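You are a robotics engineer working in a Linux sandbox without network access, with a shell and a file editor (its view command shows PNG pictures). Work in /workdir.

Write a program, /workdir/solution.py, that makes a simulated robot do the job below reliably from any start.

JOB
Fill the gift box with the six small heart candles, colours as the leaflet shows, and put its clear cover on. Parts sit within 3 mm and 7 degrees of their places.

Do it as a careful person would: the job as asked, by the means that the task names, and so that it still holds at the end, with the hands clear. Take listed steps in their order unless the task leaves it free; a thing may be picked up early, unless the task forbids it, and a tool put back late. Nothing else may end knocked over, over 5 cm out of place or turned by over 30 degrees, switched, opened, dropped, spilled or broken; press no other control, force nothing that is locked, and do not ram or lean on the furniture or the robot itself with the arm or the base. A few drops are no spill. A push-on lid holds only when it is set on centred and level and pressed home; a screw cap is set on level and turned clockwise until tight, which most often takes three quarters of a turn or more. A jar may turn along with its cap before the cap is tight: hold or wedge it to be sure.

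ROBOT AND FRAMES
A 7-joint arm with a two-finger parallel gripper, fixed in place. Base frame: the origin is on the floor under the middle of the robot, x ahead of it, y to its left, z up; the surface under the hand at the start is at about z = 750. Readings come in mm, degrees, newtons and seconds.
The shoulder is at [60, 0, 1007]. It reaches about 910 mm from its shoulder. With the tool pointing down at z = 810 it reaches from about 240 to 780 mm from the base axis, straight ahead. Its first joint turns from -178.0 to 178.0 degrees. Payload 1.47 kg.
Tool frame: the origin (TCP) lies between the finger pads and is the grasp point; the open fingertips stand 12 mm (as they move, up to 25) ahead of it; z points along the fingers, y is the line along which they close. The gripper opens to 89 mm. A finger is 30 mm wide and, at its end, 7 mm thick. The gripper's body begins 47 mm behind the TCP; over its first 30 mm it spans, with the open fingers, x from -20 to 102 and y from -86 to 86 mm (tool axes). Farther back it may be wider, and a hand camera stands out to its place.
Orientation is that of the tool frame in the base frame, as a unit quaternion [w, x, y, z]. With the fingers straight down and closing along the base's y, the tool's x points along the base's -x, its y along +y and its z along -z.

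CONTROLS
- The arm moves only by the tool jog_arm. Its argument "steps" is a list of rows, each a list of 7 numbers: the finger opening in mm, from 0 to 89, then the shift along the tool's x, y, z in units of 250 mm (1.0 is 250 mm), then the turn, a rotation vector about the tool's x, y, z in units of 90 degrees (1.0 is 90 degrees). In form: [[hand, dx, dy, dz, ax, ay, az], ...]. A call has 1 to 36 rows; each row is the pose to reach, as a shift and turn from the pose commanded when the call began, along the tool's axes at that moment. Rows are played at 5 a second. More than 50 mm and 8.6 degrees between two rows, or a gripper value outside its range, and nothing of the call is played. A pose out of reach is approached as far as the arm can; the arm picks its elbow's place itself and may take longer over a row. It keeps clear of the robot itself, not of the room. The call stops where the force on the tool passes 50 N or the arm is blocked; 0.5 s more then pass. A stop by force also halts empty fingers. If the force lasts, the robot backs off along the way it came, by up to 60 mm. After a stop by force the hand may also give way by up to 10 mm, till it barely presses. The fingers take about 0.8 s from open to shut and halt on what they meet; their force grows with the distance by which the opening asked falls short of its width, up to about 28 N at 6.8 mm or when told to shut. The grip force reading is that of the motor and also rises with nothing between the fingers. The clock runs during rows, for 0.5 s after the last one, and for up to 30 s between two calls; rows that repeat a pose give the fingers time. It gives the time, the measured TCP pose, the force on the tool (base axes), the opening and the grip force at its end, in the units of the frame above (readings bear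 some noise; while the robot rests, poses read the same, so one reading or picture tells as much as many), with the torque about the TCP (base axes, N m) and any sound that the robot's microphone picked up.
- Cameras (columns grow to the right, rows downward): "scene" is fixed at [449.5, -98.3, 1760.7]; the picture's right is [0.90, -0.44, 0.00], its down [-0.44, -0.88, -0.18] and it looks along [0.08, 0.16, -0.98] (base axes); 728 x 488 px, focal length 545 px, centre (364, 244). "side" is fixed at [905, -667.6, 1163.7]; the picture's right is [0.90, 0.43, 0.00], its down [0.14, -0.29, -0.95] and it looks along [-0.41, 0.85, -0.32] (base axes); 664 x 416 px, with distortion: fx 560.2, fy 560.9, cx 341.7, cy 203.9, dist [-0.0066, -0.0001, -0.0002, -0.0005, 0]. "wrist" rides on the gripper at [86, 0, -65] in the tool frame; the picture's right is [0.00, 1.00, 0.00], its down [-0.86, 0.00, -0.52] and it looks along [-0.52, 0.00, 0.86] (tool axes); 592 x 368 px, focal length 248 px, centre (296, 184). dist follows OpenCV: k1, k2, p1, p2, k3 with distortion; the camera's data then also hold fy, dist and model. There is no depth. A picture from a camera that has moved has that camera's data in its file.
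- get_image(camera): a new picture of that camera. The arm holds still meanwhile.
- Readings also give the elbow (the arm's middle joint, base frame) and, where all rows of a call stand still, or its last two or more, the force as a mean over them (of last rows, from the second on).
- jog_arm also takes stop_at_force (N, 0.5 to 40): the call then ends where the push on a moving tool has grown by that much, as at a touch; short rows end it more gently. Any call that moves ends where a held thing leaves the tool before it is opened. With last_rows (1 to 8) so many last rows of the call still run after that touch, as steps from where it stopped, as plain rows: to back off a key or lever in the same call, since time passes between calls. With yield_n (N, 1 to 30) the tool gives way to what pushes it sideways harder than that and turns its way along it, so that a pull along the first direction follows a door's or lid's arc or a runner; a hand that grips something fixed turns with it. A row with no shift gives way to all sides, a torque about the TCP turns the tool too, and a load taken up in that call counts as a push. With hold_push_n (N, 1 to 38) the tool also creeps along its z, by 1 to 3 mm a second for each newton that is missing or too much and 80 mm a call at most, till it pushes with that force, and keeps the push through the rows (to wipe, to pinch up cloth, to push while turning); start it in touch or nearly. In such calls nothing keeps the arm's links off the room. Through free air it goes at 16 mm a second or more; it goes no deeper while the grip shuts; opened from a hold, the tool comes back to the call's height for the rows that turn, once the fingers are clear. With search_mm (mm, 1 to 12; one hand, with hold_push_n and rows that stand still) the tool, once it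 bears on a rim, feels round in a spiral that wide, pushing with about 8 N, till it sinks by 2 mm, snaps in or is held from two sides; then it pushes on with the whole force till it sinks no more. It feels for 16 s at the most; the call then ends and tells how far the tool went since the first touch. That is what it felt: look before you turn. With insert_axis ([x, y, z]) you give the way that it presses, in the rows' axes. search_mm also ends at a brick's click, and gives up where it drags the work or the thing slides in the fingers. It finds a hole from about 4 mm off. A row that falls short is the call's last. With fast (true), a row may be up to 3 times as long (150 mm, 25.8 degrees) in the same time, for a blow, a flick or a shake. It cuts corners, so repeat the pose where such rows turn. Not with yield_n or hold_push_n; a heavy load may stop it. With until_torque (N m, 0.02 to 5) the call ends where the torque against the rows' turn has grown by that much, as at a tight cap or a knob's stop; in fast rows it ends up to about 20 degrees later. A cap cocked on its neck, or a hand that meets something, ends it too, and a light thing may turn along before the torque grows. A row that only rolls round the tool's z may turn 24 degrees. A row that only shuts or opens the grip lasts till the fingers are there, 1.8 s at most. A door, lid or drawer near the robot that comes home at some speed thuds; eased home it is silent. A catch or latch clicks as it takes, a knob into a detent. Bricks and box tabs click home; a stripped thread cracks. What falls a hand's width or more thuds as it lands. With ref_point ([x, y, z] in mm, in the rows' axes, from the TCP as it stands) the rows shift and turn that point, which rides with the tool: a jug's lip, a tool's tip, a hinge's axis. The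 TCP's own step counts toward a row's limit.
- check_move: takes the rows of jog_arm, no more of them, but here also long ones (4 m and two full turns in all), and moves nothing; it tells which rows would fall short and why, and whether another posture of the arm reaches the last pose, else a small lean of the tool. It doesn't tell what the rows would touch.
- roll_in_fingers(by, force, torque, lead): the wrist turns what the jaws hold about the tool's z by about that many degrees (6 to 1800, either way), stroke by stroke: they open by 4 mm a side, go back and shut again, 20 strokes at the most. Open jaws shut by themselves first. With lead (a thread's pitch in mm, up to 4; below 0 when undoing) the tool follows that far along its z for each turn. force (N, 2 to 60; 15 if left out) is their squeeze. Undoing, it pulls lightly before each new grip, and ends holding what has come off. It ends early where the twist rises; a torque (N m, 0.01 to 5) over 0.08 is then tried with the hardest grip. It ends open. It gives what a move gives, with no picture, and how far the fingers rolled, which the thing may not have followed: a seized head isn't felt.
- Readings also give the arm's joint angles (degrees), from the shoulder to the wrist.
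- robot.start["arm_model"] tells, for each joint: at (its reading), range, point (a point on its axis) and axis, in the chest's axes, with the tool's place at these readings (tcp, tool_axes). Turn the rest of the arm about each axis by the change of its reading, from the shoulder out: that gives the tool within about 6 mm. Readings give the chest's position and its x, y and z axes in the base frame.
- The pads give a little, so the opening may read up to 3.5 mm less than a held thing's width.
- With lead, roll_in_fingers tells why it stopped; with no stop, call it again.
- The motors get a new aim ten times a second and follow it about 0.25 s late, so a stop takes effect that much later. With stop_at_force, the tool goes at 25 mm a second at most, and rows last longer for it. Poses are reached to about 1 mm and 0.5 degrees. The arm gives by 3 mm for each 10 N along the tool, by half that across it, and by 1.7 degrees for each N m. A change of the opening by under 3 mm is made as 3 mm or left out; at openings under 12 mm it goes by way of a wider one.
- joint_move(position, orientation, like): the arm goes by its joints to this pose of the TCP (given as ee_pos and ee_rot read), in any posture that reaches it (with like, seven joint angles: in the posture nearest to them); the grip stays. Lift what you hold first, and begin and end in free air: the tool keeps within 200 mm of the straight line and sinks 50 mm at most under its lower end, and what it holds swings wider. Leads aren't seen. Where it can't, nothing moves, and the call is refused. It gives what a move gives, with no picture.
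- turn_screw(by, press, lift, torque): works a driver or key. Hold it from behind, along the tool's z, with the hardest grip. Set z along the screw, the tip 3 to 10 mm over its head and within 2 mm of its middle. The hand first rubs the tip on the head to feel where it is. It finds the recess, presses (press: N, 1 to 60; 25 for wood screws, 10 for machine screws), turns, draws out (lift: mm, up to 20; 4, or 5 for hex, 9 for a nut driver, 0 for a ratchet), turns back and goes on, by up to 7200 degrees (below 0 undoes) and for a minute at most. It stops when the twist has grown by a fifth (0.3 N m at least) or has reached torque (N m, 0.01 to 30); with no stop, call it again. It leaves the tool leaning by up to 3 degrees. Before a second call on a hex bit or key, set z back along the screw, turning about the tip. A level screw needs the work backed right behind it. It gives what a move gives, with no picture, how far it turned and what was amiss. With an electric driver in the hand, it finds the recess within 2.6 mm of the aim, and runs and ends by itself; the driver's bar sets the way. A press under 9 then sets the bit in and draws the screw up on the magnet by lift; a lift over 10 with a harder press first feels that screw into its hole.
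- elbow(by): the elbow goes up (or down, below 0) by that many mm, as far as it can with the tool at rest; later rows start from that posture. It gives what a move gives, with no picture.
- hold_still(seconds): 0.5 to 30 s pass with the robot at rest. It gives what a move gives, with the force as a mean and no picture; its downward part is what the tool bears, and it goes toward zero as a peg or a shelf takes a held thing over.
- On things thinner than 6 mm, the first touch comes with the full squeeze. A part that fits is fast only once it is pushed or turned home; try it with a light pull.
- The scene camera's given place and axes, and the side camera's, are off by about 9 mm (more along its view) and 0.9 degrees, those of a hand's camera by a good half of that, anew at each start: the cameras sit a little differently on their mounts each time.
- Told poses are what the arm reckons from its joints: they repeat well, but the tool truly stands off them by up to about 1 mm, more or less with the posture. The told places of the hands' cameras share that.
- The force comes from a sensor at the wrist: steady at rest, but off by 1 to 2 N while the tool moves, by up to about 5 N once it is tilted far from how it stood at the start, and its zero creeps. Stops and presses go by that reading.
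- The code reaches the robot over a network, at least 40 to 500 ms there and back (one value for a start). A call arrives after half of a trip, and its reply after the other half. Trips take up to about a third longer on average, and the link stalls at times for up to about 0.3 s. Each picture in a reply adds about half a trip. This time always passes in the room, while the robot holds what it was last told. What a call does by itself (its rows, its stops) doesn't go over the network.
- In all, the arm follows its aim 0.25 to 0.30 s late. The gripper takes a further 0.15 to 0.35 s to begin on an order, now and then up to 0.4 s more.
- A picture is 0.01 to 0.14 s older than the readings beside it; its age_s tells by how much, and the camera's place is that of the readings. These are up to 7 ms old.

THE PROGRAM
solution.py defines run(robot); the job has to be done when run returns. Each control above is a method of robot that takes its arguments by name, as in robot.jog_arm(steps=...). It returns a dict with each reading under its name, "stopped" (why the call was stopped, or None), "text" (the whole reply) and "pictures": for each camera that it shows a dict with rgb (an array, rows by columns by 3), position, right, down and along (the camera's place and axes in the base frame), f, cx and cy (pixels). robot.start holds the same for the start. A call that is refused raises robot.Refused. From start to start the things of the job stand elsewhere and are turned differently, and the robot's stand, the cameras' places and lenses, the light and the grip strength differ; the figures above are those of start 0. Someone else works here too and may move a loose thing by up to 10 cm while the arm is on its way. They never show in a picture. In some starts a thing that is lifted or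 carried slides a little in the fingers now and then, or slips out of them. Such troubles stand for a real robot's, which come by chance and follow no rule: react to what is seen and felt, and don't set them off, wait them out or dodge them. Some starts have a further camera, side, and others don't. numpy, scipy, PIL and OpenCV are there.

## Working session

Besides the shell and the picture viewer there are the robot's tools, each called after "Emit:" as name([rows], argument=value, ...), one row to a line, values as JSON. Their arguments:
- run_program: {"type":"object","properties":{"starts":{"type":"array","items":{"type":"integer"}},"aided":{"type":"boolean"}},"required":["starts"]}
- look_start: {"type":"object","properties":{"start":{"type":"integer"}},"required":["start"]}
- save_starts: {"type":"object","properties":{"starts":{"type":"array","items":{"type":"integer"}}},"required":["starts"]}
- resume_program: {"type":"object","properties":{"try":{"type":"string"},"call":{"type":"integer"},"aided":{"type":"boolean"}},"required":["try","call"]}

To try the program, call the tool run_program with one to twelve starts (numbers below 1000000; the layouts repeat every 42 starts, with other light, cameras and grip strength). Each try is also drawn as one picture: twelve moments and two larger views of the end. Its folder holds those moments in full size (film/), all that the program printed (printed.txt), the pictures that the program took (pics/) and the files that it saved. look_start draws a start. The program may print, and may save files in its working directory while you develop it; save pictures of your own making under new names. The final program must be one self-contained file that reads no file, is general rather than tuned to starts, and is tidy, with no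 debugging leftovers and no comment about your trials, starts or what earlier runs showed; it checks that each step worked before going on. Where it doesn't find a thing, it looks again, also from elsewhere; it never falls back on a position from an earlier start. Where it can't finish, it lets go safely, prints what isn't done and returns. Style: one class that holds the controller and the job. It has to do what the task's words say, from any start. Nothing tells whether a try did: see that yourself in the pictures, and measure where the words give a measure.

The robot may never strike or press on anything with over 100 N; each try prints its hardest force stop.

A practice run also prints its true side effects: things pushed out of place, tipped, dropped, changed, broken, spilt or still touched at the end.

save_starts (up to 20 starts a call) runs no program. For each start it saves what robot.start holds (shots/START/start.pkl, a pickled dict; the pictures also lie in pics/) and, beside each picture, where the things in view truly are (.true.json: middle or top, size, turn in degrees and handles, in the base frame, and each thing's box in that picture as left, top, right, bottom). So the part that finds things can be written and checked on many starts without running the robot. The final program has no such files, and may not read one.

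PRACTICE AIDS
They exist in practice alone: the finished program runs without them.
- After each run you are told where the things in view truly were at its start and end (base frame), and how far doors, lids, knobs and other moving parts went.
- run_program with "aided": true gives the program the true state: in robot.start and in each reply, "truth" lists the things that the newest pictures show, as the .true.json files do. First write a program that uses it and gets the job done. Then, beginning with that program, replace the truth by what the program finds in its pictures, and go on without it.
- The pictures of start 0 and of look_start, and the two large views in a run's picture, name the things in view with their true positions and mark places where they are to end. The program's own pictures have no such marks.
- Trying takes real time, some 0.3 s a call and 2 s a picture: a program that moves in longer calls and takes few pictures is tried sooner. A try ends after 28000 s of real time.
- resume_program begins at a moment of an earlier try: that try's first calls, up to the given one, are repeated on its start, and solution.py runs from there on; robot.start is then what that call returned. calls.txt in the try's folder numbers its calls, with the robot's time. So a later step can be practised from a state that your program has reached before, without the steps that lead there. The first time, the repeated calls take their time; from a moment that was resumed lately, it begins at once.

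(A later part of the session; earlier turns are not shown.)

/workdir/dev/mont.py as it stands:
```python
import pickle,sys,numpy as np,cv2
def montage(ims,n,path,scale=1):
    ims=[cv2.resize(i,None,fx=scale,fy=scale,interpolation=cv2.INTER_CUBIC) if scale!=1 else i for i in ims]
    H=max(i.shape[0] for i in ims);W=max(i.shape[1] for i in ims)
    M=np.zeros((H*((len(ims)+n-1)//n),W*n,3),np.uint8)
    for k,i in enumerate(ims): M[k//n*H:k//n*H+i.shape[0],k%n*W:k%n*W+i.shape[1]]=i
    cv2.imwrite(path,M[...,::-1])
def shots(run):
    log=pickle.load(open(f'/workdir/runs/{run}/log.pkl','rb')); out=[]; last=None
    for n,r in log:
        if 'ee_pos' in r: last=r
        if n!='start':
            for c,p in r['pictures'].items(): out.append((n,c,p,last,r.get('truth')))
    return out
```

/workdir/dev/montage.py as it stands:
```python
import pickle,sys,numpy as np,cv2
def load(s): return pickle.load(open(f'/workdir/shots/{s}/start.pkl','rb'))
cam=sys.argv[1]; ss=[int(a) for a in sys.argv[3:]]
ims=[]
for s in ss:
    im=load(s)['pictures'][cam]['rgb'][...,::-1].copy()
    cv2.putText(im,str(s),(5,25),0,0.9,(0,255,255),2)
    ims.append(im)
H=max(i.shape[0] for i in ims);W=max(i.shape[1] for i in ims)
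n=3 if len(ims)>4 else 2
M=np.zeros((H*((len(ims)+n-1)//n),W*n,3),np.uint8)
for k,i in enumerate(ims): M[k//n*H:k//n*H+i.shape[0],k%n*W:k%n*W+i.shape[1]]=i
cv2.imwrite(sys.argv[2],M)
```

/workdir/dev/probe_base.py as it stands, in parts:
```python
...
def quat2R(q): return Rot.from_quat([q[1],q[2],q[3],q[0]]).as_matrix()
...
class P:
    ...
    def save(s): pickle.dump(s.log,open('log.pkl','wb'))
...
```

View /workdir/dev/v/a.png

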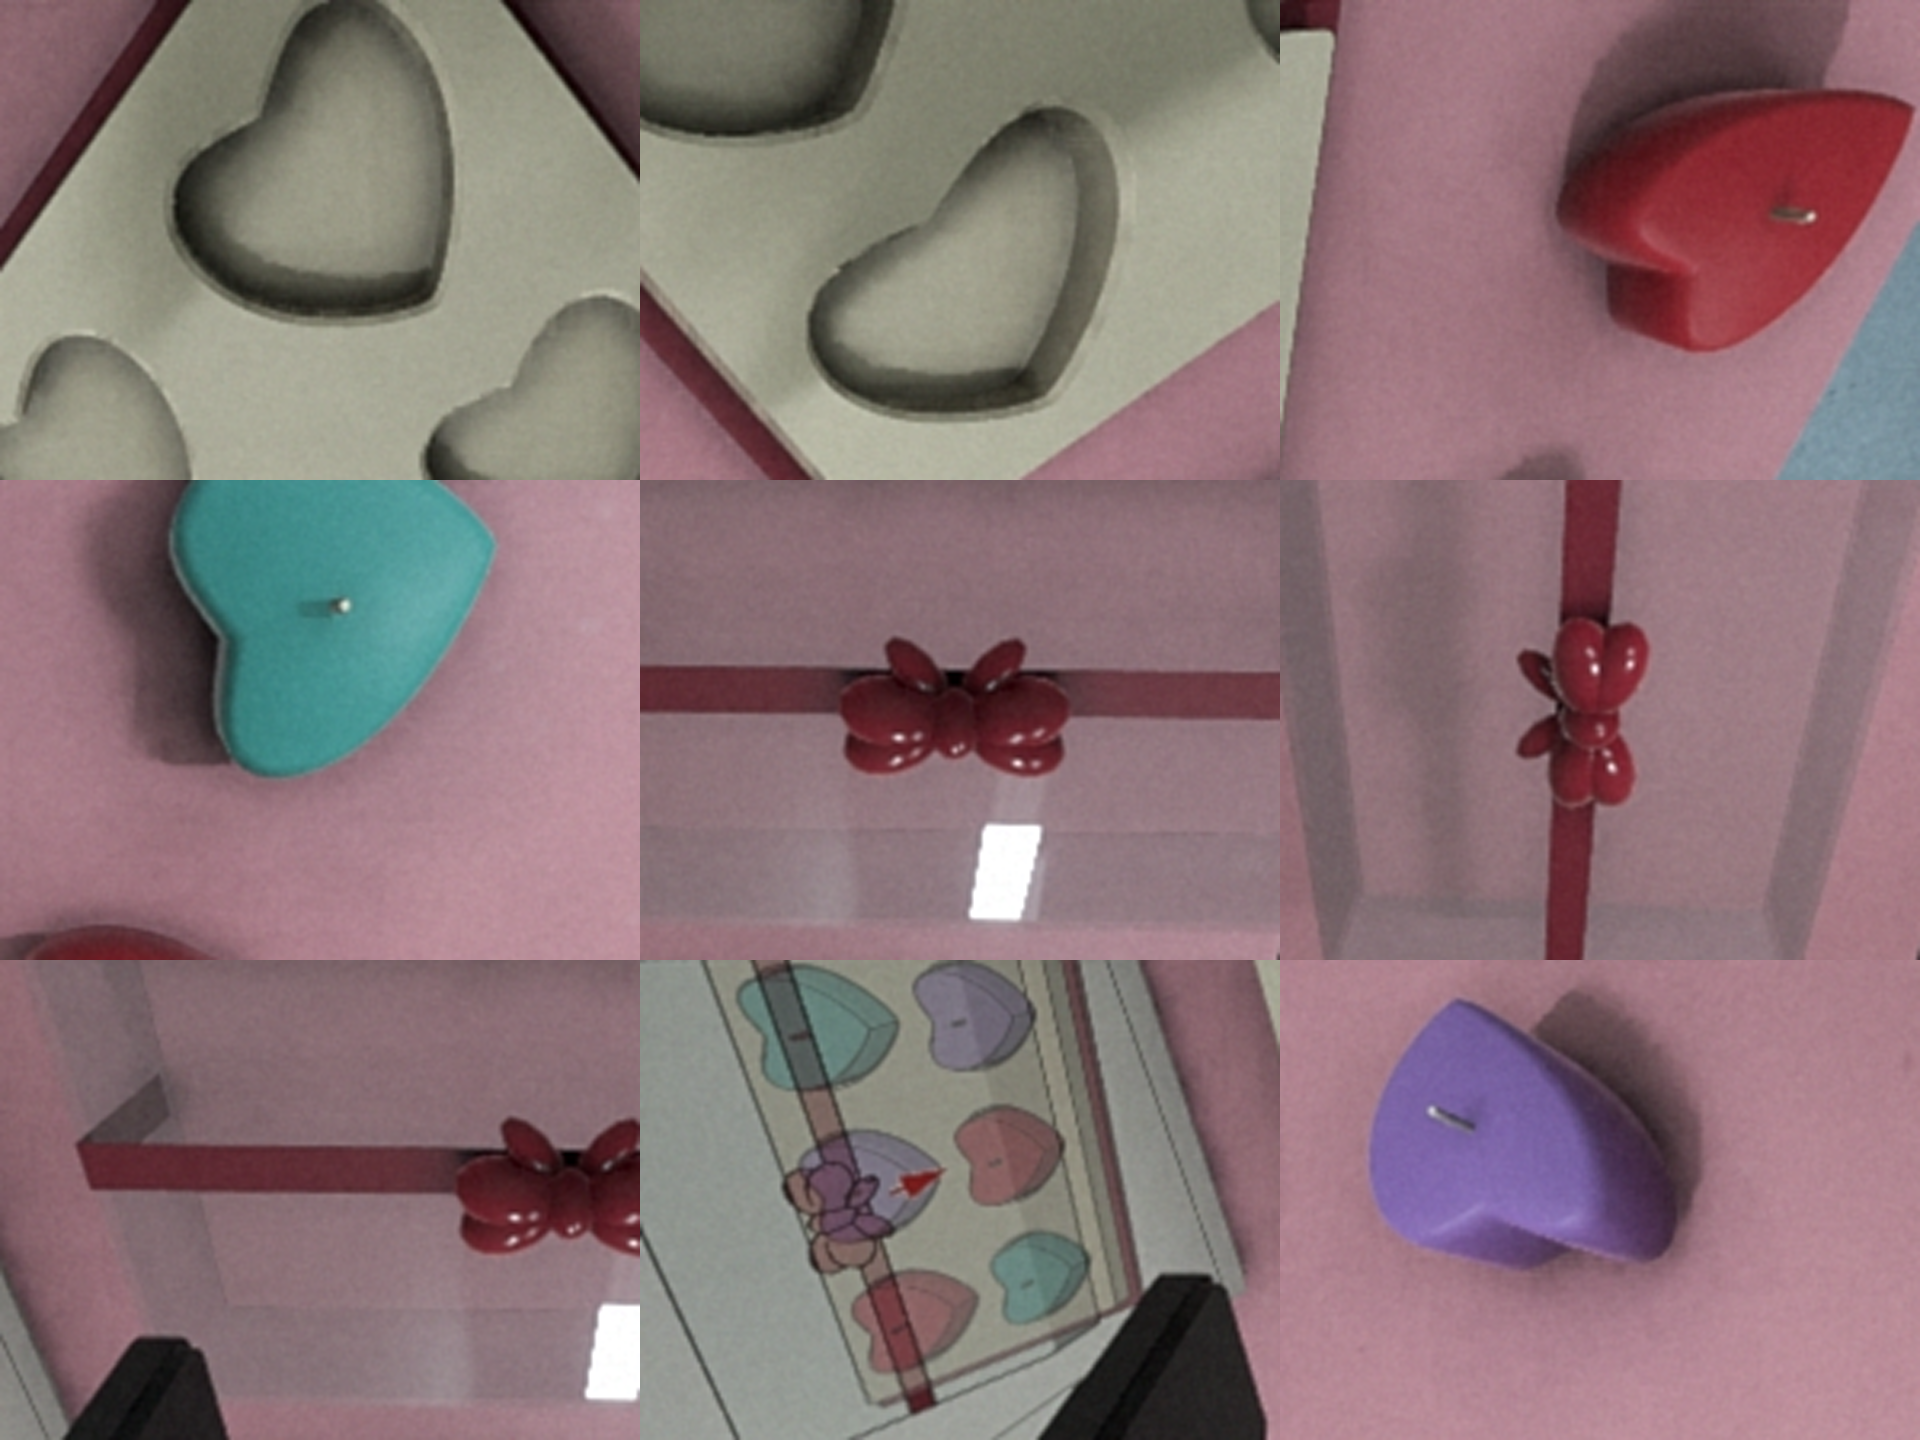

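```bash
cd /workdir; python3 - <<'E'
import sys; sys.path.insert(0,'dev')
from mont import *
from probe_base import *
np.set_printoptions(precision=2,suppress=True,linewidth=150)
S=shots('005_start24')
for m,c,p,l,t in S:
    if c!='wrist': continue
    R=quat2R(l['ee_rot']); Rc=np.array([p['right'],p['down'],p['along']]).T
    print(m,R.T@(p['position']-np.array(l['ee_pos'])), Rot.from_matrix(R.T@Rc).as_euler('xyz',degrees=True),p['age_s'])
E
```

```text
box [ 86.79  -0.45 -64.58] [-31.17   0.09  90.01] 0.054
box [ 86.6   -0.01 -64.53] [-31.24   0.    90.09] 0.052
box [ 86.86   0.37 -64.75] [-31.2   -0.04  90.1 ] 0.054
box [ 86.11   0.91 -64.36] [-31.17  -0.02  90.09] 0.032
box [ 86.54   0.72 -64.26] [-31.18   0.04  90.08] 0.043
box [ 85.51   0.83 -64.72] [-31.07   0.01  90.12] 0.044
box [ 85.61   0.11 -64.59] [-31.04  -0.02  90.05] 0.046
box [ 85.4    0.34 -64.91] [-31.09  -0.05  90.03] 0.028
box [ 86.38   1.05 -64.46] [-31.15  -0.13  90.02] 0.048
candle [ 85.1    0.51 -64.83] [-30.98  -0.01  90.17] 0.035
candle [ 86.89   1.11 -64.25] [-31.3   -0.17  90.01] 0.036
candle [ 87.04   0.5  -64.75] [-31.25  -0.01  89.98] 0.047
candle [ 87.08   0.64 -64.4 ] [-31.22   0.01  90.07] 0.035
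candle [ 86.83  -0.28 -64.5 ] [-31.18   0.07  90.04] 0.026
candle [ 86.45  -0.71 -64.43] [-31.04   0.13  89.99] 0.023
cover [ 86.17  -0.53 -64.61] [-31.12   0.08  89.99] 0.053
cover [ 86.68  -0.72 -64.46] [-31.18   0.12  90.08] 0.031
cover [ 87.02  -0.27 -64.64] [-31.24   0.03  90.09] 0.029
cover [ 87.23  -0.12 -63.52] [-31.33   0.06  90.05] 0.03
cover [ 86.78   0.69 -64.43] [-31.19  -0.1   90.1 ] 0.051
cover [ 86.31   0.98 -64.47] [-31.09  -0.1   90.15] 0.029
open89 [ 86.55   0.87 -64.4 ] [-31.17  -0.11  90.07] 0.031
open70 [ 86.41   1.01 -64.7 ] [-31.15  -0.1   90.07] 0.049
open55 [ 86.43   1.11 -64.76] [-31.16  -0.05  90.08] 0.047
open45 [ 86.15   0.86 -64.77] [-31.18   0.    90.09] 0.042
open30 [ 86.4    0.68 -64.7 ] [-31.12  -0.07  90.09] 0.024
open15 [ 86.51   0.79 -64.57] [-31.15  -0.02  90.07] 0.032
open0 [ 86.58   0.86 -64.67] [-31.15  -0.    90.08] 0.041
```

```bash
cd /workdir; cat > dev/geo.py <<'E'
import numpy as np,cv2
from scipy.spatial.transform import Rotation as Rot
from scipy.ndimage import map_coordinates, gaussian_filter
from scipy.optimize import least_squares
def ortho(M):
    u,_,v=np.linalg.svd(M); return u@v
def camof(p): return np.array(p['position'],float),ortho(np.array([p['right'],p['down'],p['along']],float).T)
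def corr(cam,c):
    o,R=cam; return o+R@c[:3],R@Rot.from_rotvec(np.radians(c[3:6])).as_matrix()
def proj(cam,p,X,df=0):
    o,R=cam; Y=(X-o)@R
    return np.stack([(p['f']+df)*Y[...,0]/Y[...,2]+p['cx']-.5,(p['f']+df)*Y[...,1]/Y[...,2]+p['cy']-.5],-1)
def Rz(a): c,s=np.cos(np.radians(a)),np.sin(np.radians(a)); return np.array([[c,-s,0],[s,c,0],[0,0,1]])
def edges(ch,uv,n,reach,step=0.5):
    t=np.arange(-reach-1,reach+1.01,step)
    P=uv[:,None]+n[:,None]*t[None,:,None]
    v=map_coordinates(ch,[P[...,1],P[...,0]],order=1,mode='nearest')
    g=(v[:,:-2]-v[:,2:])/(2*step); t=t[1:-1]
    k=np.clip(g[:,1:-1].argmax(1)+1,1,len(t)-2); i=np.arange(len(k))
    a,b,c=g[i,k-1],g[i,k],g[i,k+1]
    d=np.clip(0.5*(a-c)/np.minimum(a-2*b+c,-1e-6),-1,1)
    ok=(b>=a)&(b>=c)&(P[...,0].min(1)>0)&(P[...,0].max(1)<ch.shape[1]-1)&(P[...,1].min(1)>0)&(P[...,1].max(1)<ch.shape[0]-1)
    return t[k]+d*step,b*ok
E
cat > dev/fit1.py <<'E'
import sys; sys.path.insert(0,'/workdir/dev')
from mont import *; from geo import *; from probe_base import quat2R
np.set_printoptions(precision=2,suppress=True,linewidth=150)
S=[s for s in shots('005_start24') if s[1]=='wrist' and s[0] in('box','candle')]
def rect(L,W,z,n=30):
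    t=np.linspace(-.47,.47,n); P=[];N=[]
    for sx in(1,-1):
        P+=[np.c_[np.full(n,sx*L/2),t*W,np.full(n,z)],np.c_[t*L,np.full(n,sx*W/2),np.full(n,z)]]
        N+=[np.tile([sx,0,0],(n,1)),np.tile([0,sx,0],(n,1))]
    return np.vstack(P),np.vstack(N).astype(float)
Rm=Rot.from_euler('xyz',[-31.15,0,90],degrees=True).as_matrix()
for mode in['told','ee']:
    cams=[camof(s[2]) if mode=='told' else (np.array(s[3]['ee_pos'])+quat2R(s[3]['ee_rot'])@[86.2,0,-64.6],quat2R(s[3]['ee_rot'])@Rm) for s in S]
    G=[gaussian_filter(s[2]['rgb'][...,1].astype(float),0.6) for s in S]
    x=np.array([545,134,769,-41,214,144,0,0,0,0,0,0,0,0.])
    def model(x,i):
        P,N=rect(x[4],x[5],0); R=Rz(x[3])@Rot.from_rotvec([x[12],x[13],0],degrees=True).as_matrix(); X=P@R.T+x[:3]; T=np.cross(N,[0,0,1])@R.T
        c=corr(cams[i],x[6:12]); u=proj(c,S[i][2],X); t=proj(c,S[i][2],X+T*.1)-u; n=np.c_[t[:,1],-t[:,0]]; n/=np.linalg.norm(n,axis=1)[:,None]
        n*=np.sign(((proj(c,S[i][2],X+N@R.T*.1)-u)*n).sum(1))[:,None]
        return u,n
    for reach in[10,6,3,2,1.5,1.5]:
        obs=[]
        for i in range(len(S)):
            u,n=model(x,i); d,g=edges(G[i],u,n,reach)
            ok=(g>5)&(u[:,1]<225); obs.append((u+n*d[:,None],n,ok))
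        def res(x): return np.concatenate([((model(x,i)[0]-o)*n).sum(1)[ok] for i,(o,n,ok) in enumerate(obs)]+[x[12:14]*100])
        r=least_squares(res,x,loss='cauchy',f_scale=.5); x=r.x
    print(mode,x,np.median(abs(r.fun)),np.sqrt(np.mean(r.fun**2)),len(r.fun))
    if mode=='told':
        np.save('/workdir/dev/x24.npy',x)
        g=np.mgrid[80:-80:-.15,-120:120:.15]; X=np.stack([g[1],g[0],0*g[0]],-1)@Rz(x[3]).T+x[:3]
        ims=[]
        for i in range(9):
            u=proj(corr(cams[i],x[6:12]),S[i][2],X).astype(np.float32)
            ims.append(cv2.remap(S[i][2]['rgb'],u[...,0],u[...,1],cv2.INTER_CUBIC))
        cv2.imwrite('/workdir/dev/v/a.png',np.median(ims,0).astype(np.uint8)[...,::-1])
E
python3 dev/fit1.py
```

```text
told [545.56 132.93 769.09 -41.41 212.21 142.35   0.84   5.83   3.92   0.58  -0.24  -0.31   0.    -0.  ] 0.1475629148257234 0.24203005209497858 865
ee [545.26 133.25 768.69 -41.42 212.39 142.16   0.8    5.12   4.29   0.47  -0.22  -0.25  -0.     0.  ] 0.16007374470899802 0.25404138496960454 869
```

View /workdir/dev/v/a.png

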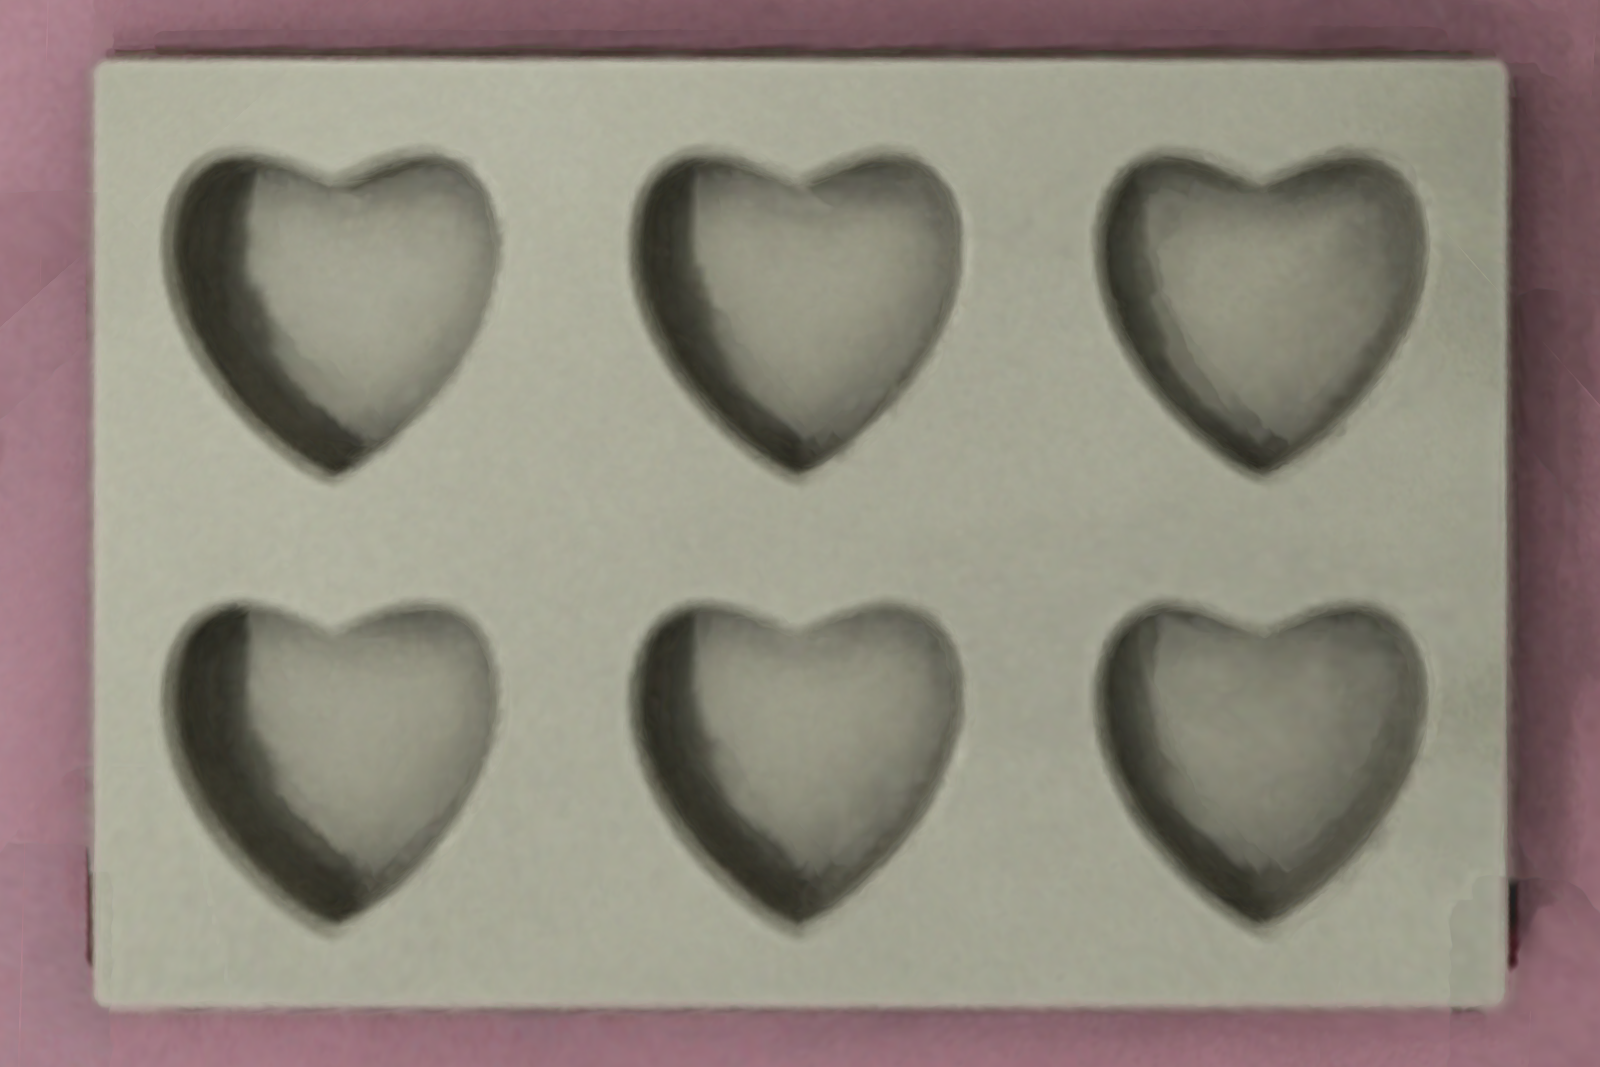

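```bash
cd /workdir; cat > dev/col.py <<'E'
import sys,json; sys.path.insert(0,'/workdir/dev')
from mont import *; from geo import *
np.set_printoptions(precision=2,suppress=True,linewidth=150)
for cam in['scene','wrist']:
  D={}
  for s in range(30):
    d=pickle.load(open(f'/workdir/shots/{s}/start.pkl','rb')); p=d['pictures'][cam]
    th=json.load(open(f'/workdir/shots/{s}/pics/000_{cam}.true.json'))['things']
    im=cv2.GaussianBlur(p['rgb'].astype(np.float32),(0,0),1)
    for t in th:
        if 'box' not in t or 'centre' not in t: continue
        l,tp,r,b=t['box']; u,v=(l+r)//2,(tp+b)//2
        if l<=0 or tp<=0 or r>=im.shape[1]-1 or b>=im.shape[0]-1: continue
        if 'candle' in t['name']:
            k=t['name'].split()[1]; c=np.median(im[v-3:v+4,u-3:u+4].reshape(-1,3),0)
            D.setdefault(k,[]).append(c)
            ring=np.array([im[min(max(y,0),im.shape[0]-1),min(max(x,0),im.shape[1]-1)] for x in(l-2,r+2) for y in(tp-2,b+2)])
            D.setdefault('table',[]).append(np.median(ring,0))
        elif t['name']=='heart gift box':
            c=np.median(im[v-8:v+8,u-8:u+8].reshape(-1,3),0); D.setdefault('cream',[]).append(c)
        elif 'cover' in t['name']:
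            w=im[v-12:v+12,u-12:u+12].reshape(-1,3); c=np.median(w[np.argsort(w[:,1]/w[:,0])[:30]],0); D.setdefault('bow',[]).append(c)
  for k,v in D.items():
    v=np.array(v)+8; a=np.log(v[:,0]/v[:,1]); b=np.log(v[:,2]/v[:,1]); q=[0,5,20,50,80,95,100]
    print(cam,k,len(v),'a',np.percentile(a,q),'b',np.percentile(b,q),'max',np.percentile(v.max(1)-8,[0,5,50,95]))
E
python3 dev/col.py; python3 dev/montage.py wrist dev/v/a.png 0 1 2 3 4 5 6 7 8 9 10 11 12 13 14
```

```text
scene cream 30 a [-0.02 -0.    0.01  0.04  0.06  0.07  0.08] b [-0.19 -0.18 -0.16 -0.14 -0.12 -0.1  -0.07] max [124.27 132.11 158.1  185.66]
scene red 60 a [0.8  0.83 0.93 1.01 1.08 1.11 1.17] b [0.01 0.03 0.06 0.09 0.11 0.14 0.19] max [104.5  125.17 145.21 177.01]
scene table 179 a [0.14 0.26 0.28 0.31 0.33 0.35 0.4 ] b [-0.01  0.01  0.03  0.04  0.07  0.09  0.12] max [100.51 130.61 162.24 191.26]
scene purple 60 a [0.16 0.17 0.2  0.23 0.24 0.25 0.28] b [0.37 0.38 0.4  0.42 0.44 0.46 0.51] max [123.43 125.17 149.34 172.28]
scene teal 59 a [-0.71 -0.71 -0.68 -0.65 -0.6  -0.56 -0.53] b [-0.1  -0.09 -0.07 -0.05 -0.03 -0.01  0.02] max [106.85 114.07 134.77 156.57]
scene bow 30 a [0.9  0.92 1.02 1.06 1.16 1.19 1.28] b [0.09 0.12 0.15 0.19 0.2  0.25 0.26] max [ 70.33  72.73  87.27 110.42]
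wrist cream 29 a [-0.08  0.01  0.02  0.04  0.06  0.08  0.16] b [-0.2  -0.19 -0.16 -0.14 -0.11 -0.07 -0.05] max [ 43.21 116.26 147.06 192.34]
wrist red 53 a [0.92 0.99 1.07 1.12 1.16 1.19 1.21] b [0.04 0.08 0.09 0.12 0.13 0.16 0.22] max [100.59 126.64 152.81 175.63]
wrist table 153 a [0.21 0.27 0.3  0.32 0.34 0.36 0.57] b [-0.04  0.01  0.03  0.04  0.07  0.1   0.23] max [ 84.15 134.25 162.75 190.6 ]
wrist teal 52 a [-0.8  -0.72 -0.7  -0.68 -0.64 -0.6  -0.45] b [-0.09 -0.08 -0.07 -0.06 -0.03 -0.01  0.05] max [108.26 116.81 137.77 154.19]
wrist bow 29 a [0.08 0.1  0.27 0.75 0.92 0.97 1.02] b [-0.06 -0.02  0.02  0.1   0.13  0.16  0.19] max [ 28.54  38.71 102.72 132.02]
wrist purple 48 a [0.12 0.21 0.23 0.24 0.27 0.29 0.34] b [0.39 0.4  0.41 0.44 0.46 0.48 0.55] max [ 85.87 120.8  152.48 176.79]
```

View /workdir/dev/v/a.png

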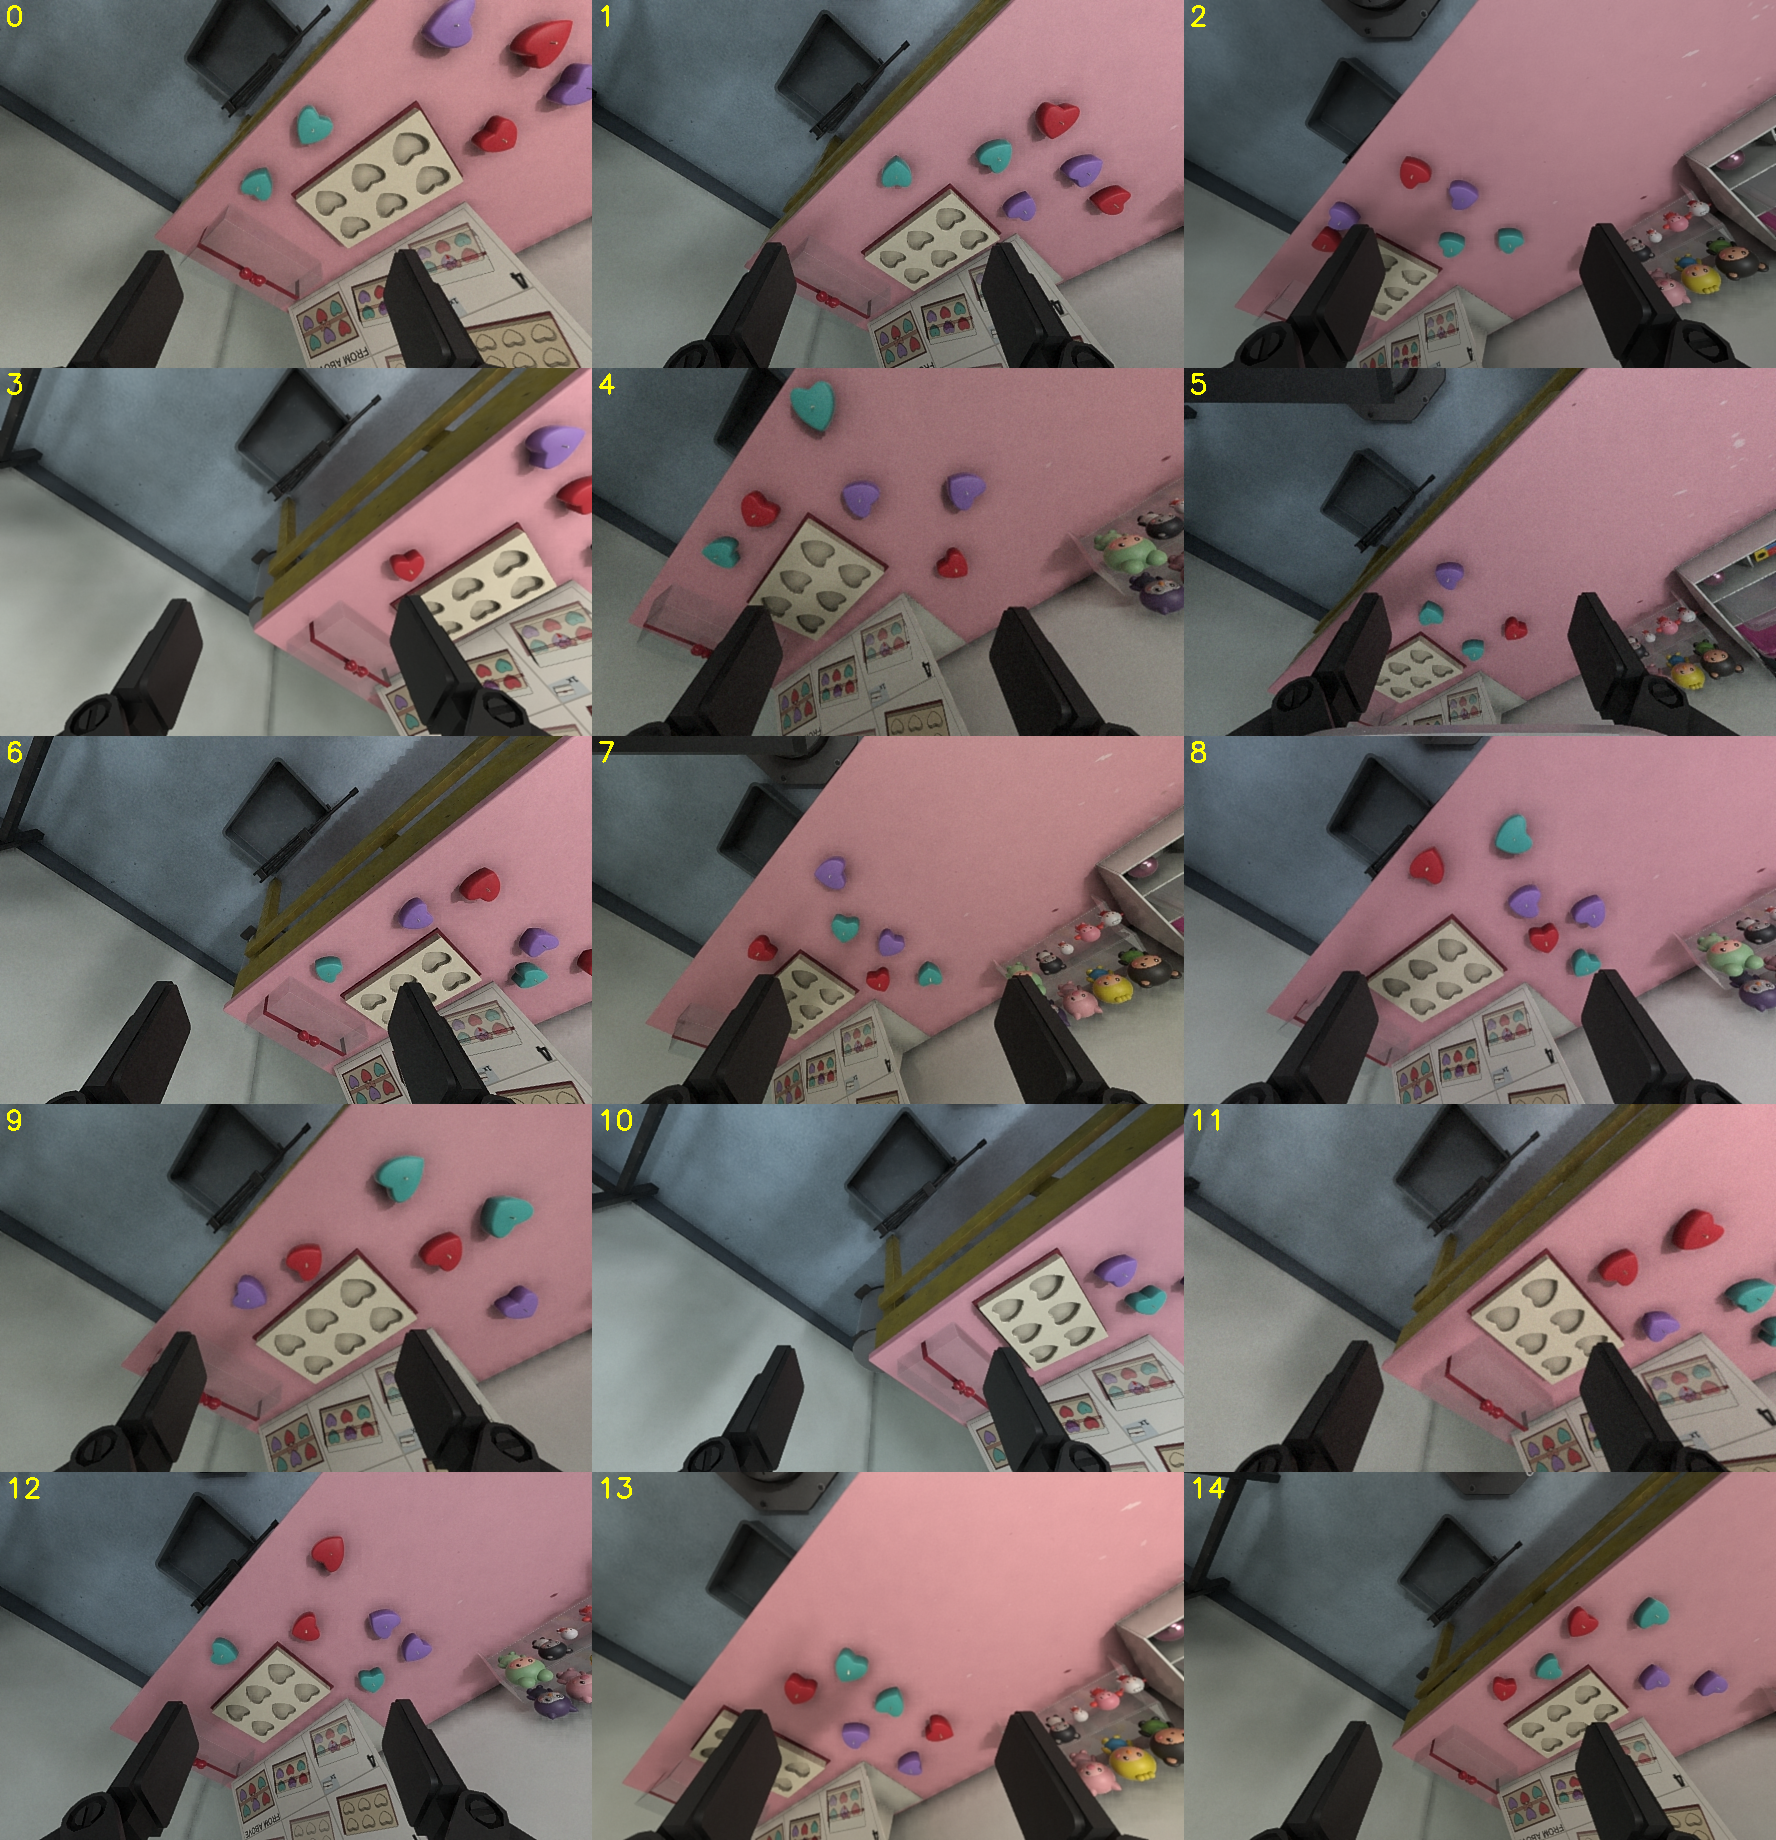

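```bash
cd /workdir; cat > dev/fit2.py <<'E'
import sys; sys.path.insert(0,'/workdir/dev')
from mont import *; from geo import *
from scipy.interpolate import CubicSpline
np.set_printoptions(precision=2,suppress=True,linewidth=150)
S=[s for s in shots('005_start24') if s[1]=='wrist' and s[0] in('box','candle','cover')]
x24=np.load('/workdir/dev/x24.npy')
cams=[corr(camof(s[2]),x24[6:12]) for s in S]
A=np.array([0,12,24,33,42,52,65,80,100,120,140,160,170,180.])
def outline(r,n=40):
    a=np.linspace(0,180,n+1); rr=CubicSpline(A,r)(a); h=np.c_[rr*np.sin(np.radians(a)),rr*np.cos(np.radians(a))]
    return np.vstack([h,h[-2:0:-1]*[-1,1]])
def normals(P):
    t=np.roll(P,-1,0)-np.roll(P,1,0); n=np.c_[-t[:,1],t[:,0]]; return n/np.linalg.norm(n,axis=1)[:,None]
def score(rgb,k):
    im=cv2.GaussianBlur(rgb.astype(np.float32),(0,0),.6)+8; a=np.log(im[...,0]/im[...,1]); b=np.log(im[...,2]/im[...,1])
    return {'red':(a-.3)/.8,'teal':(.3-a)/1.,'purple':(b-.04)/.4}[k]
C=[('red',495,-34,-1),('teal',425,42,-172),('teal',341,225,-111),('red',416,267,-111),('purple',315,114,39)]
r0=np.array([17,20.5,24.5,26.5,27.3,27,25.5,23.5,21.5,20.3,20.5,22,23,24.])
x=np.r_[r0,24,1.2,0.,np.array([c[1:] for c in C]).ravel()]
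SC={k:[score(s[2]['rgb'],k) for s in S] for k in('red','teal','purple')}
def pts(x,j):
    P=outline(x[:14]); N=normals(P); H,b,b0=x[14:17]; q=x[17+3*j:20+3*j]
    R=Rz(q[2]); o=np.r_[q[:2],750]
    rings=[(b0,0),(0,b0),(0,H-b),(b*.29,H-b*.29),(b,H)]
    X=np.vstack([np.c_[P-N*i,np.full(len(P),z)] for i,z in rings])@R.T+o
    return X,np.tile(np.c_[N,0*N[:,0]]@R.T,(len(rings),1)),len(P)
def sil(x,j,i):
    X,N,m=pts(x,j); u=proj(cams[i],S[i][2],X)
    if u.min()<3 or u[:,0].max()>589 or u[:,1].max()>225 or ((X-cams[i][0])@cams[i][1][:,2]).min()<0: return None
    lo=u.min(0)-3; K=8; M=np.zeros(tuple(((u.max(0)+3-lo)*K).astype(int)[::-1]),np.uint8); U=((u-lo)*K)
    U4=np.round(U*16).astype(np.int32).reshape(-1,m,2)
    for k in range(len(U4)):
        cv2.fillPoly(M,[U4[k]],1,shift=4)
        if k:
            for a in range(m): cv2.fillConvexPoly(M,np.array([U4[k][a],U4[k][a-1],U4[k-1][a-1],U4[k-1][a]]),1,shift=4)
    D=cv2.distanceTransform(M,cv2.DIST_L2,3); on=map_coordinates(D,[U[:,1],U[:,0]],order=1)<2
    G=cv2.GaussianBlur(M.astype(np.float32),(0,0),6); gy,gx=np.gradient(G); n=-np.c_[map_coordinates(gx,[U[:,1],U[:,0]],order=1),map_coordinates(gy,[U[:,1],U[:,0]],order=1)]
    n/=np.linalg.norm(n,axis=1)[:,None]+1e-9
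    return np.flatnonzero(on),u[on],n[on]
for reach in[6,4,3,2,2,1.5]:
    obs=[]
    for j,c in enumerate(C):
        for i in range(len(S)):
            s=sil(x,j,i)
            if s is None: continue
            k,u,n=s; d,g=edges(SC[c[0]][i],u,n,reach); ok=g>.12
            obs.append((j,i,k[ok],(u+n*d[:,None])[ok],n[ok]))
    def res(x):
        Xs=[pts(x,j)[0] for j in range(len(C))]; P=outline(x[:14],200)
        return np.concatenate([((proj(cams[i],S[i][2],Xs[j][k])-o)*n).sum(1) for j,i,k,o,n in obs]+[[100*(P[:,1].max()+P[:,1].min())],np.diff(x[:14],3)*.1,(x[15:17]-[1.2,.3])*3])
    r=least_squares(res,x,loss='cauchy',f_scale=.5); x=r.x
    print(len(obs),x[:17],np.median(abs(r.fun)))
print(x[17:].reshape(-1,3)); P=outline(x[:14],200); print(P.max(0),P.min(0))
np.save('/workdir/dev/heart.npy',x)
ims=[]
for j,i,k,o,n in obs[::2][:20]:
    u=proj(cams[i],S[i][2],pts(x,j)[0][k]); c=u.mean(0); M=np.array([[4,0,200-4*c[0]],[0,4,200-4*c[1]]]); im=cv2.warpAffine(S[i][2]['rgb'],M,(400,400),flags=cv2.INTER_CUBIC)
    for p in u: cv2.circle(im,tuple(np.round(M@[*p,1]).astype(int)),1,(255,255,0),-1)
    ims.append(im)
montage(ims[:12],4,'/workdir/dev/v/a.png')
a=np.radians(np.arange(0,181,7.5)); w=P@np.array([np.cos(a),np.sin(a)]); print(np.c_[np.degrees(a),w.max(0)-w.min(0)].T)
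E
python3 dev/fit2.py
```

```text
15 [18.47 19.93 23.83 26.52 27.73 27.02 24.75 22.04 19.41 18.02 18.02 19.61 21.15 22.3  22.3   1.18  1.1 ] 0.23908687890216498
16 [18.29 20.18 23.95 26.63 27.85 27.29 24.99 22.23 19.44 17.98 17.97 19.44 20.92 22.4  22.51  1.3   1.39] 0.2166757419600507
17 [18.29 20.16 23.93 26.61 27.82 27.26 25.   22.21 19.44 17.94 17.94 19.4  20.88 22.38 22.49  1.24  1.36] 0.21174304483961276
17 [18.31 20.17 23.94 26.64 27.83 27.29 25.03 22.25 19.46 17.99 17.97 19.44 20.92 22.4  22.5   1.31  1.33] 0.20394315637742635
17 [18.31 20.16 23.94 26.63 27.83 27.28 25.01 22.24 19.46 17.98 17.96 19.42 20.91 22.4  22.51  1.33  1.34] 0.2053417051189948
16 [18.23 20.19 23.96 26.64 27.86 27.32 25.07 22.28 19.49 18.01 17.99 19.45 20.94 22.4  22.59  1.5   1.31] 0.1898153523342363
[[    495.17     -33.9       -0.76]
 [    425.08      41.06    -172.08]
 [    341.3      224.04    -111.19]
 [    416.99     265.74    -111.08]
 [1119711.54  190908.4    89061.7 ]]
[22.73 22.4 ] [-22.73 -22.4 ]
[[  0.     7.5   15.    22.5   30.    37.5   45.    52.5   60.    67.5   75.    82.5   90.    97.5  105.   112.5  120.   127.5  135.   142.5  150.
  157.5  165.   172.5  180.  ]
 [ 45.46  45.47  45.48  45.49  45.48  45.53  45.81  46.4   47.03  47.28  47.07  46.26  44.81  46.26  47.07  47.28  47.03  46.4   45.81  45.53  45.48
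   45.49  45.48  45.47  45.46]]
```

View /workdir/dev/v/a.png

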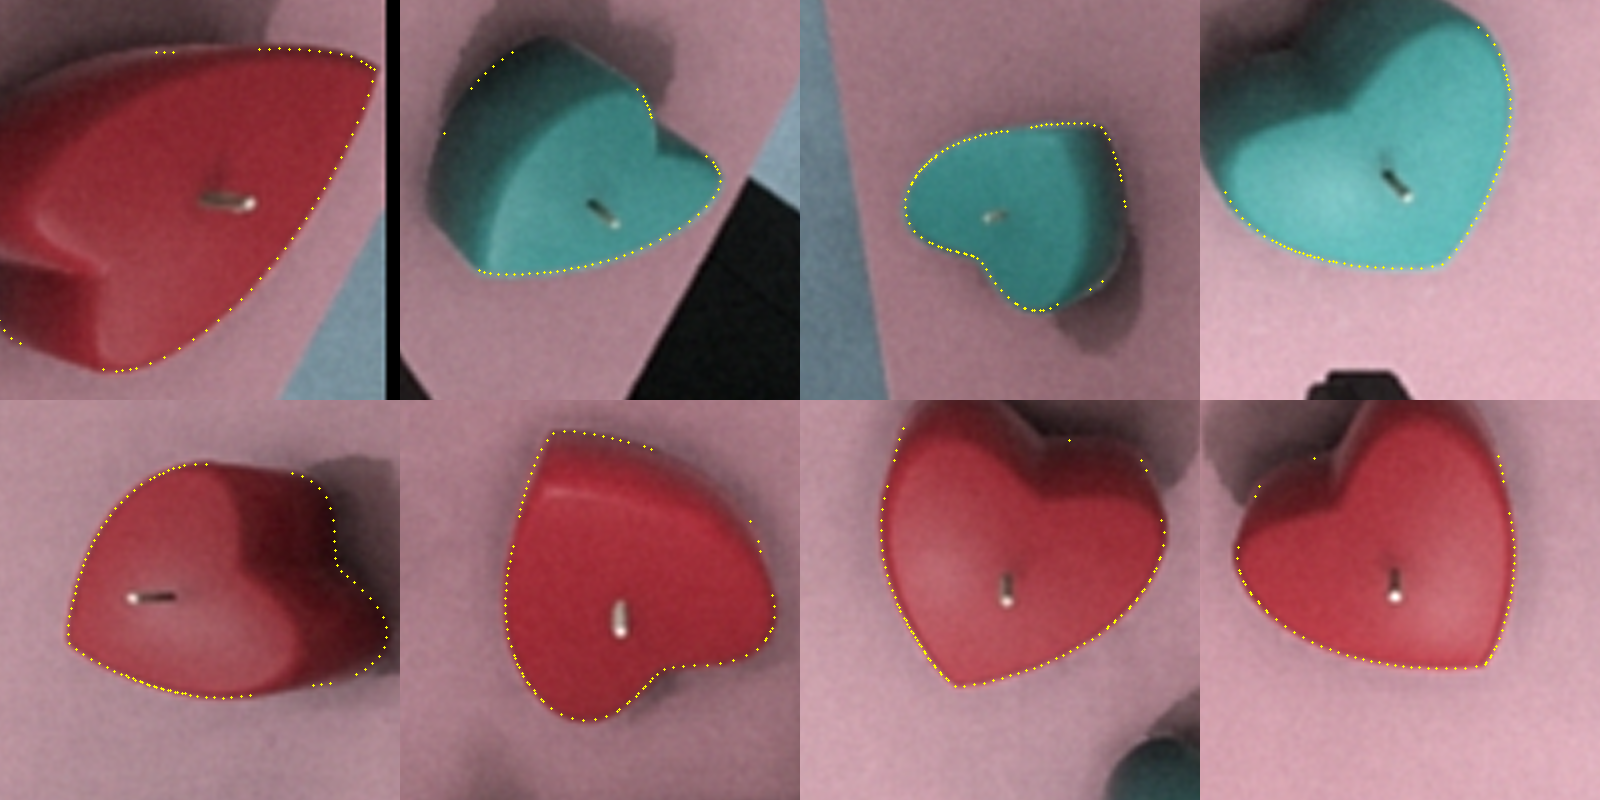

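```bash
cd /workdir; cat > dev/fit3.py <<'E'
import sys; sys.path.insert(0,'/workdir/dev')
from mont import *; from geo import *
np.set_printoptions(precision=2,suppress=True,linewidth=150)
S=[s for s in shots('005_start24') if s[1]=='wrist' and s[0] in('cover',)]
x24=np.load('/workdir/dev/x24.npy')
cams=[corr(camof(s[2]),x24[6:12]) for s in S]
def score(rgb):
    im=cv2.GaussianBlur(rgb.astype(np.float32),(0,0),.6); return -im[...,1]
SC=[score(s[2]['rgb']) for s in S]
x=np.array([693,-92,47,792,219,10.])
def pts(x):
    t=np.r_[np.linspace(-104,-36,14),np.linspace(36,104,14)]; P=[];N=[]
    for s in(1,-1):
        P+=[np.c_[t,0*t+s*x[5]/2,0*t]]; N+=[np.tile([0,s,0.],(len(t),1))]
        e=np.linspace(-3,3,5); P+=[np.c_[0*e+s*x[4]/2,e,0*e]]; N+=[np.tile([s,0,0.],(5,1))]
    return np.vstack(P)@Rz(x[2]).T+[x[0],x[1],x[3]],np.vstack(N)@Rz(x[2]).T
def model(x,i):
    X,N=pts(x); T=np.cross(N,[0,0,1]); c=cams[i]
    u=proj(c,S[i][2],X); t=proj(c,S[i][2],X+T*.1)-u; n=np.c_[t[:,1],-t[:,0]]; n/=np.linalg.norm(n,axis=1)[:,None]
    n*=np.sign(((proj(c,S[i][2],X+N*.1)-u)*n).sum(1))[:,None]
    return u,n
for reach in[8,6,3,2,1.5,1.5]:
    obs=[]
    for i in range(len(S)):
        u,n=model(x,i); d,g=edges(SC[i],u,n,reach); ok=(g>8); obs.append((u+n*d[:,None],n,ok))
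    def res(x): return np.concatenate([((model(x,i)[0]-o)*n).sum(1)[ok] for i,(o,n,ok) in enumerate(obs)])
    r=least_squares(res,x,loss='cauchy',f_scale=.5); x=r.x
print(x,np.median(abs(r.fun)))
ims=[]
for i in range(6):
    im=cv2.resize(S[i][2]['rgb'],None,fx=2.5,fy=2.5,interpolation=cv2.INTER_CUBIC)
    for z in(750,x[3]):
        for a in(-1,1):
            for b in(-1,1):
                u=proj(cams[i],S[i][2],Rz(x[2])@[a*109,b*74.5,0]+[x[0],x[1],z]); cv2.circle(im,tuple(np.round((u+.5)*2.5-.5).astype(int)),2,(255,255,0),-1)
    for u in model(x,i)[0]: cv2.circle(im,tuple(np.round((u+.5)*2.5-.5).astype(int)),1,(0,255,0),-1)
    ims.append(im[:750,250:1250])
montage([ims[k] for k in(0,2,3,4)],2,'/workdir/dev/v/a.png')
# bow by carving
g=np.mgrid[-35:35:.5,-25:25:.5,0:22:.5]; X=np.moveaxis(g,0,-1)@Rz(x[2]).T+[x[0],x[1],x[3]]; V=np.ones(g.shape[1:],bool)
for i in range(6):
    im=cv2.GaussianBlur(S[i][2]['rgb'].astype(np.float32),(0,0),.6)+8; m=(np.log(im[...,0]/im[...,1])>.55).astype(np.uint8); m=cv2.morphologyEx(m,cv2.MORPH_CLOSE,np.ones((7,7)))
    u=np.round(proj(cams[i],S[i][2],X)).astype(int); V&=m[u[...,1],u[...,0]]>0
for k in range(2,44,4):
    w=np.argwhere(V[:,:,k]); 
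    if len(w): print(k*.5,w.min(0)*.5-[35,25],w.max(0)*.5-[35,25])
E
python3 dev/fit3.py; python3 - <<'E'
import sys; sys.path.insert(0,'dev')
from mont import *
def L(s,c): return pickle.load(open(f'shots/{s}/start.pkl','rb'))['pictures'][c]['rgb']
S=shots('005_start24')
ims=[L(2,'side')[0:200,80:300],L(3,'side')[20:220,60:280],L(4,'side')[0:200,150:370],L(6,'side')[0:200,0:220]]
for m,c,p,l,t in S:
    if c=='side': cv2.imwrite('dev/v/c.png',p['rgb'][...,::-1])
montage([ (255*(i/255.)**.6).astype(np.uint8) for i in ims],2,'dev/v/b.png',3)
montage([(255*(p['rgb'][150:,100:500]/255.)**.5).astype(np.uint8) for m,c,p,l,t in S if m in('open89','open55','open30','open0')],2,'dev/v/c.png',2)
E
```

```text
[693.31 -93.26  46.7  792.3  219.2   11.86] 0.11085577488725562
1.0 [-25.5 -13. ] [34.5 14. ]
3.0 [-25.5 -14. ] [34.5 14.5]
5.0 [-25. -14.] [34.5 14.5]
7.0 [-24.5 -14. ] [34.5 14.5]
9.0 [-24.5 -13. ] [34.5 14. ]
11.0 [-24. -12.] [34.5 14. ]
13.0 [-23.5  -8.5] [34.5 13. ]
15.0 [-23.5  -7. ] [34.5 11.5]
17.0 [-23.  -7.] [23.5 10. ]
19.0 [-22.   -8.5] [22.5  9. ]
21.0 [-21.5  -7. ] [21.   7.5]
```

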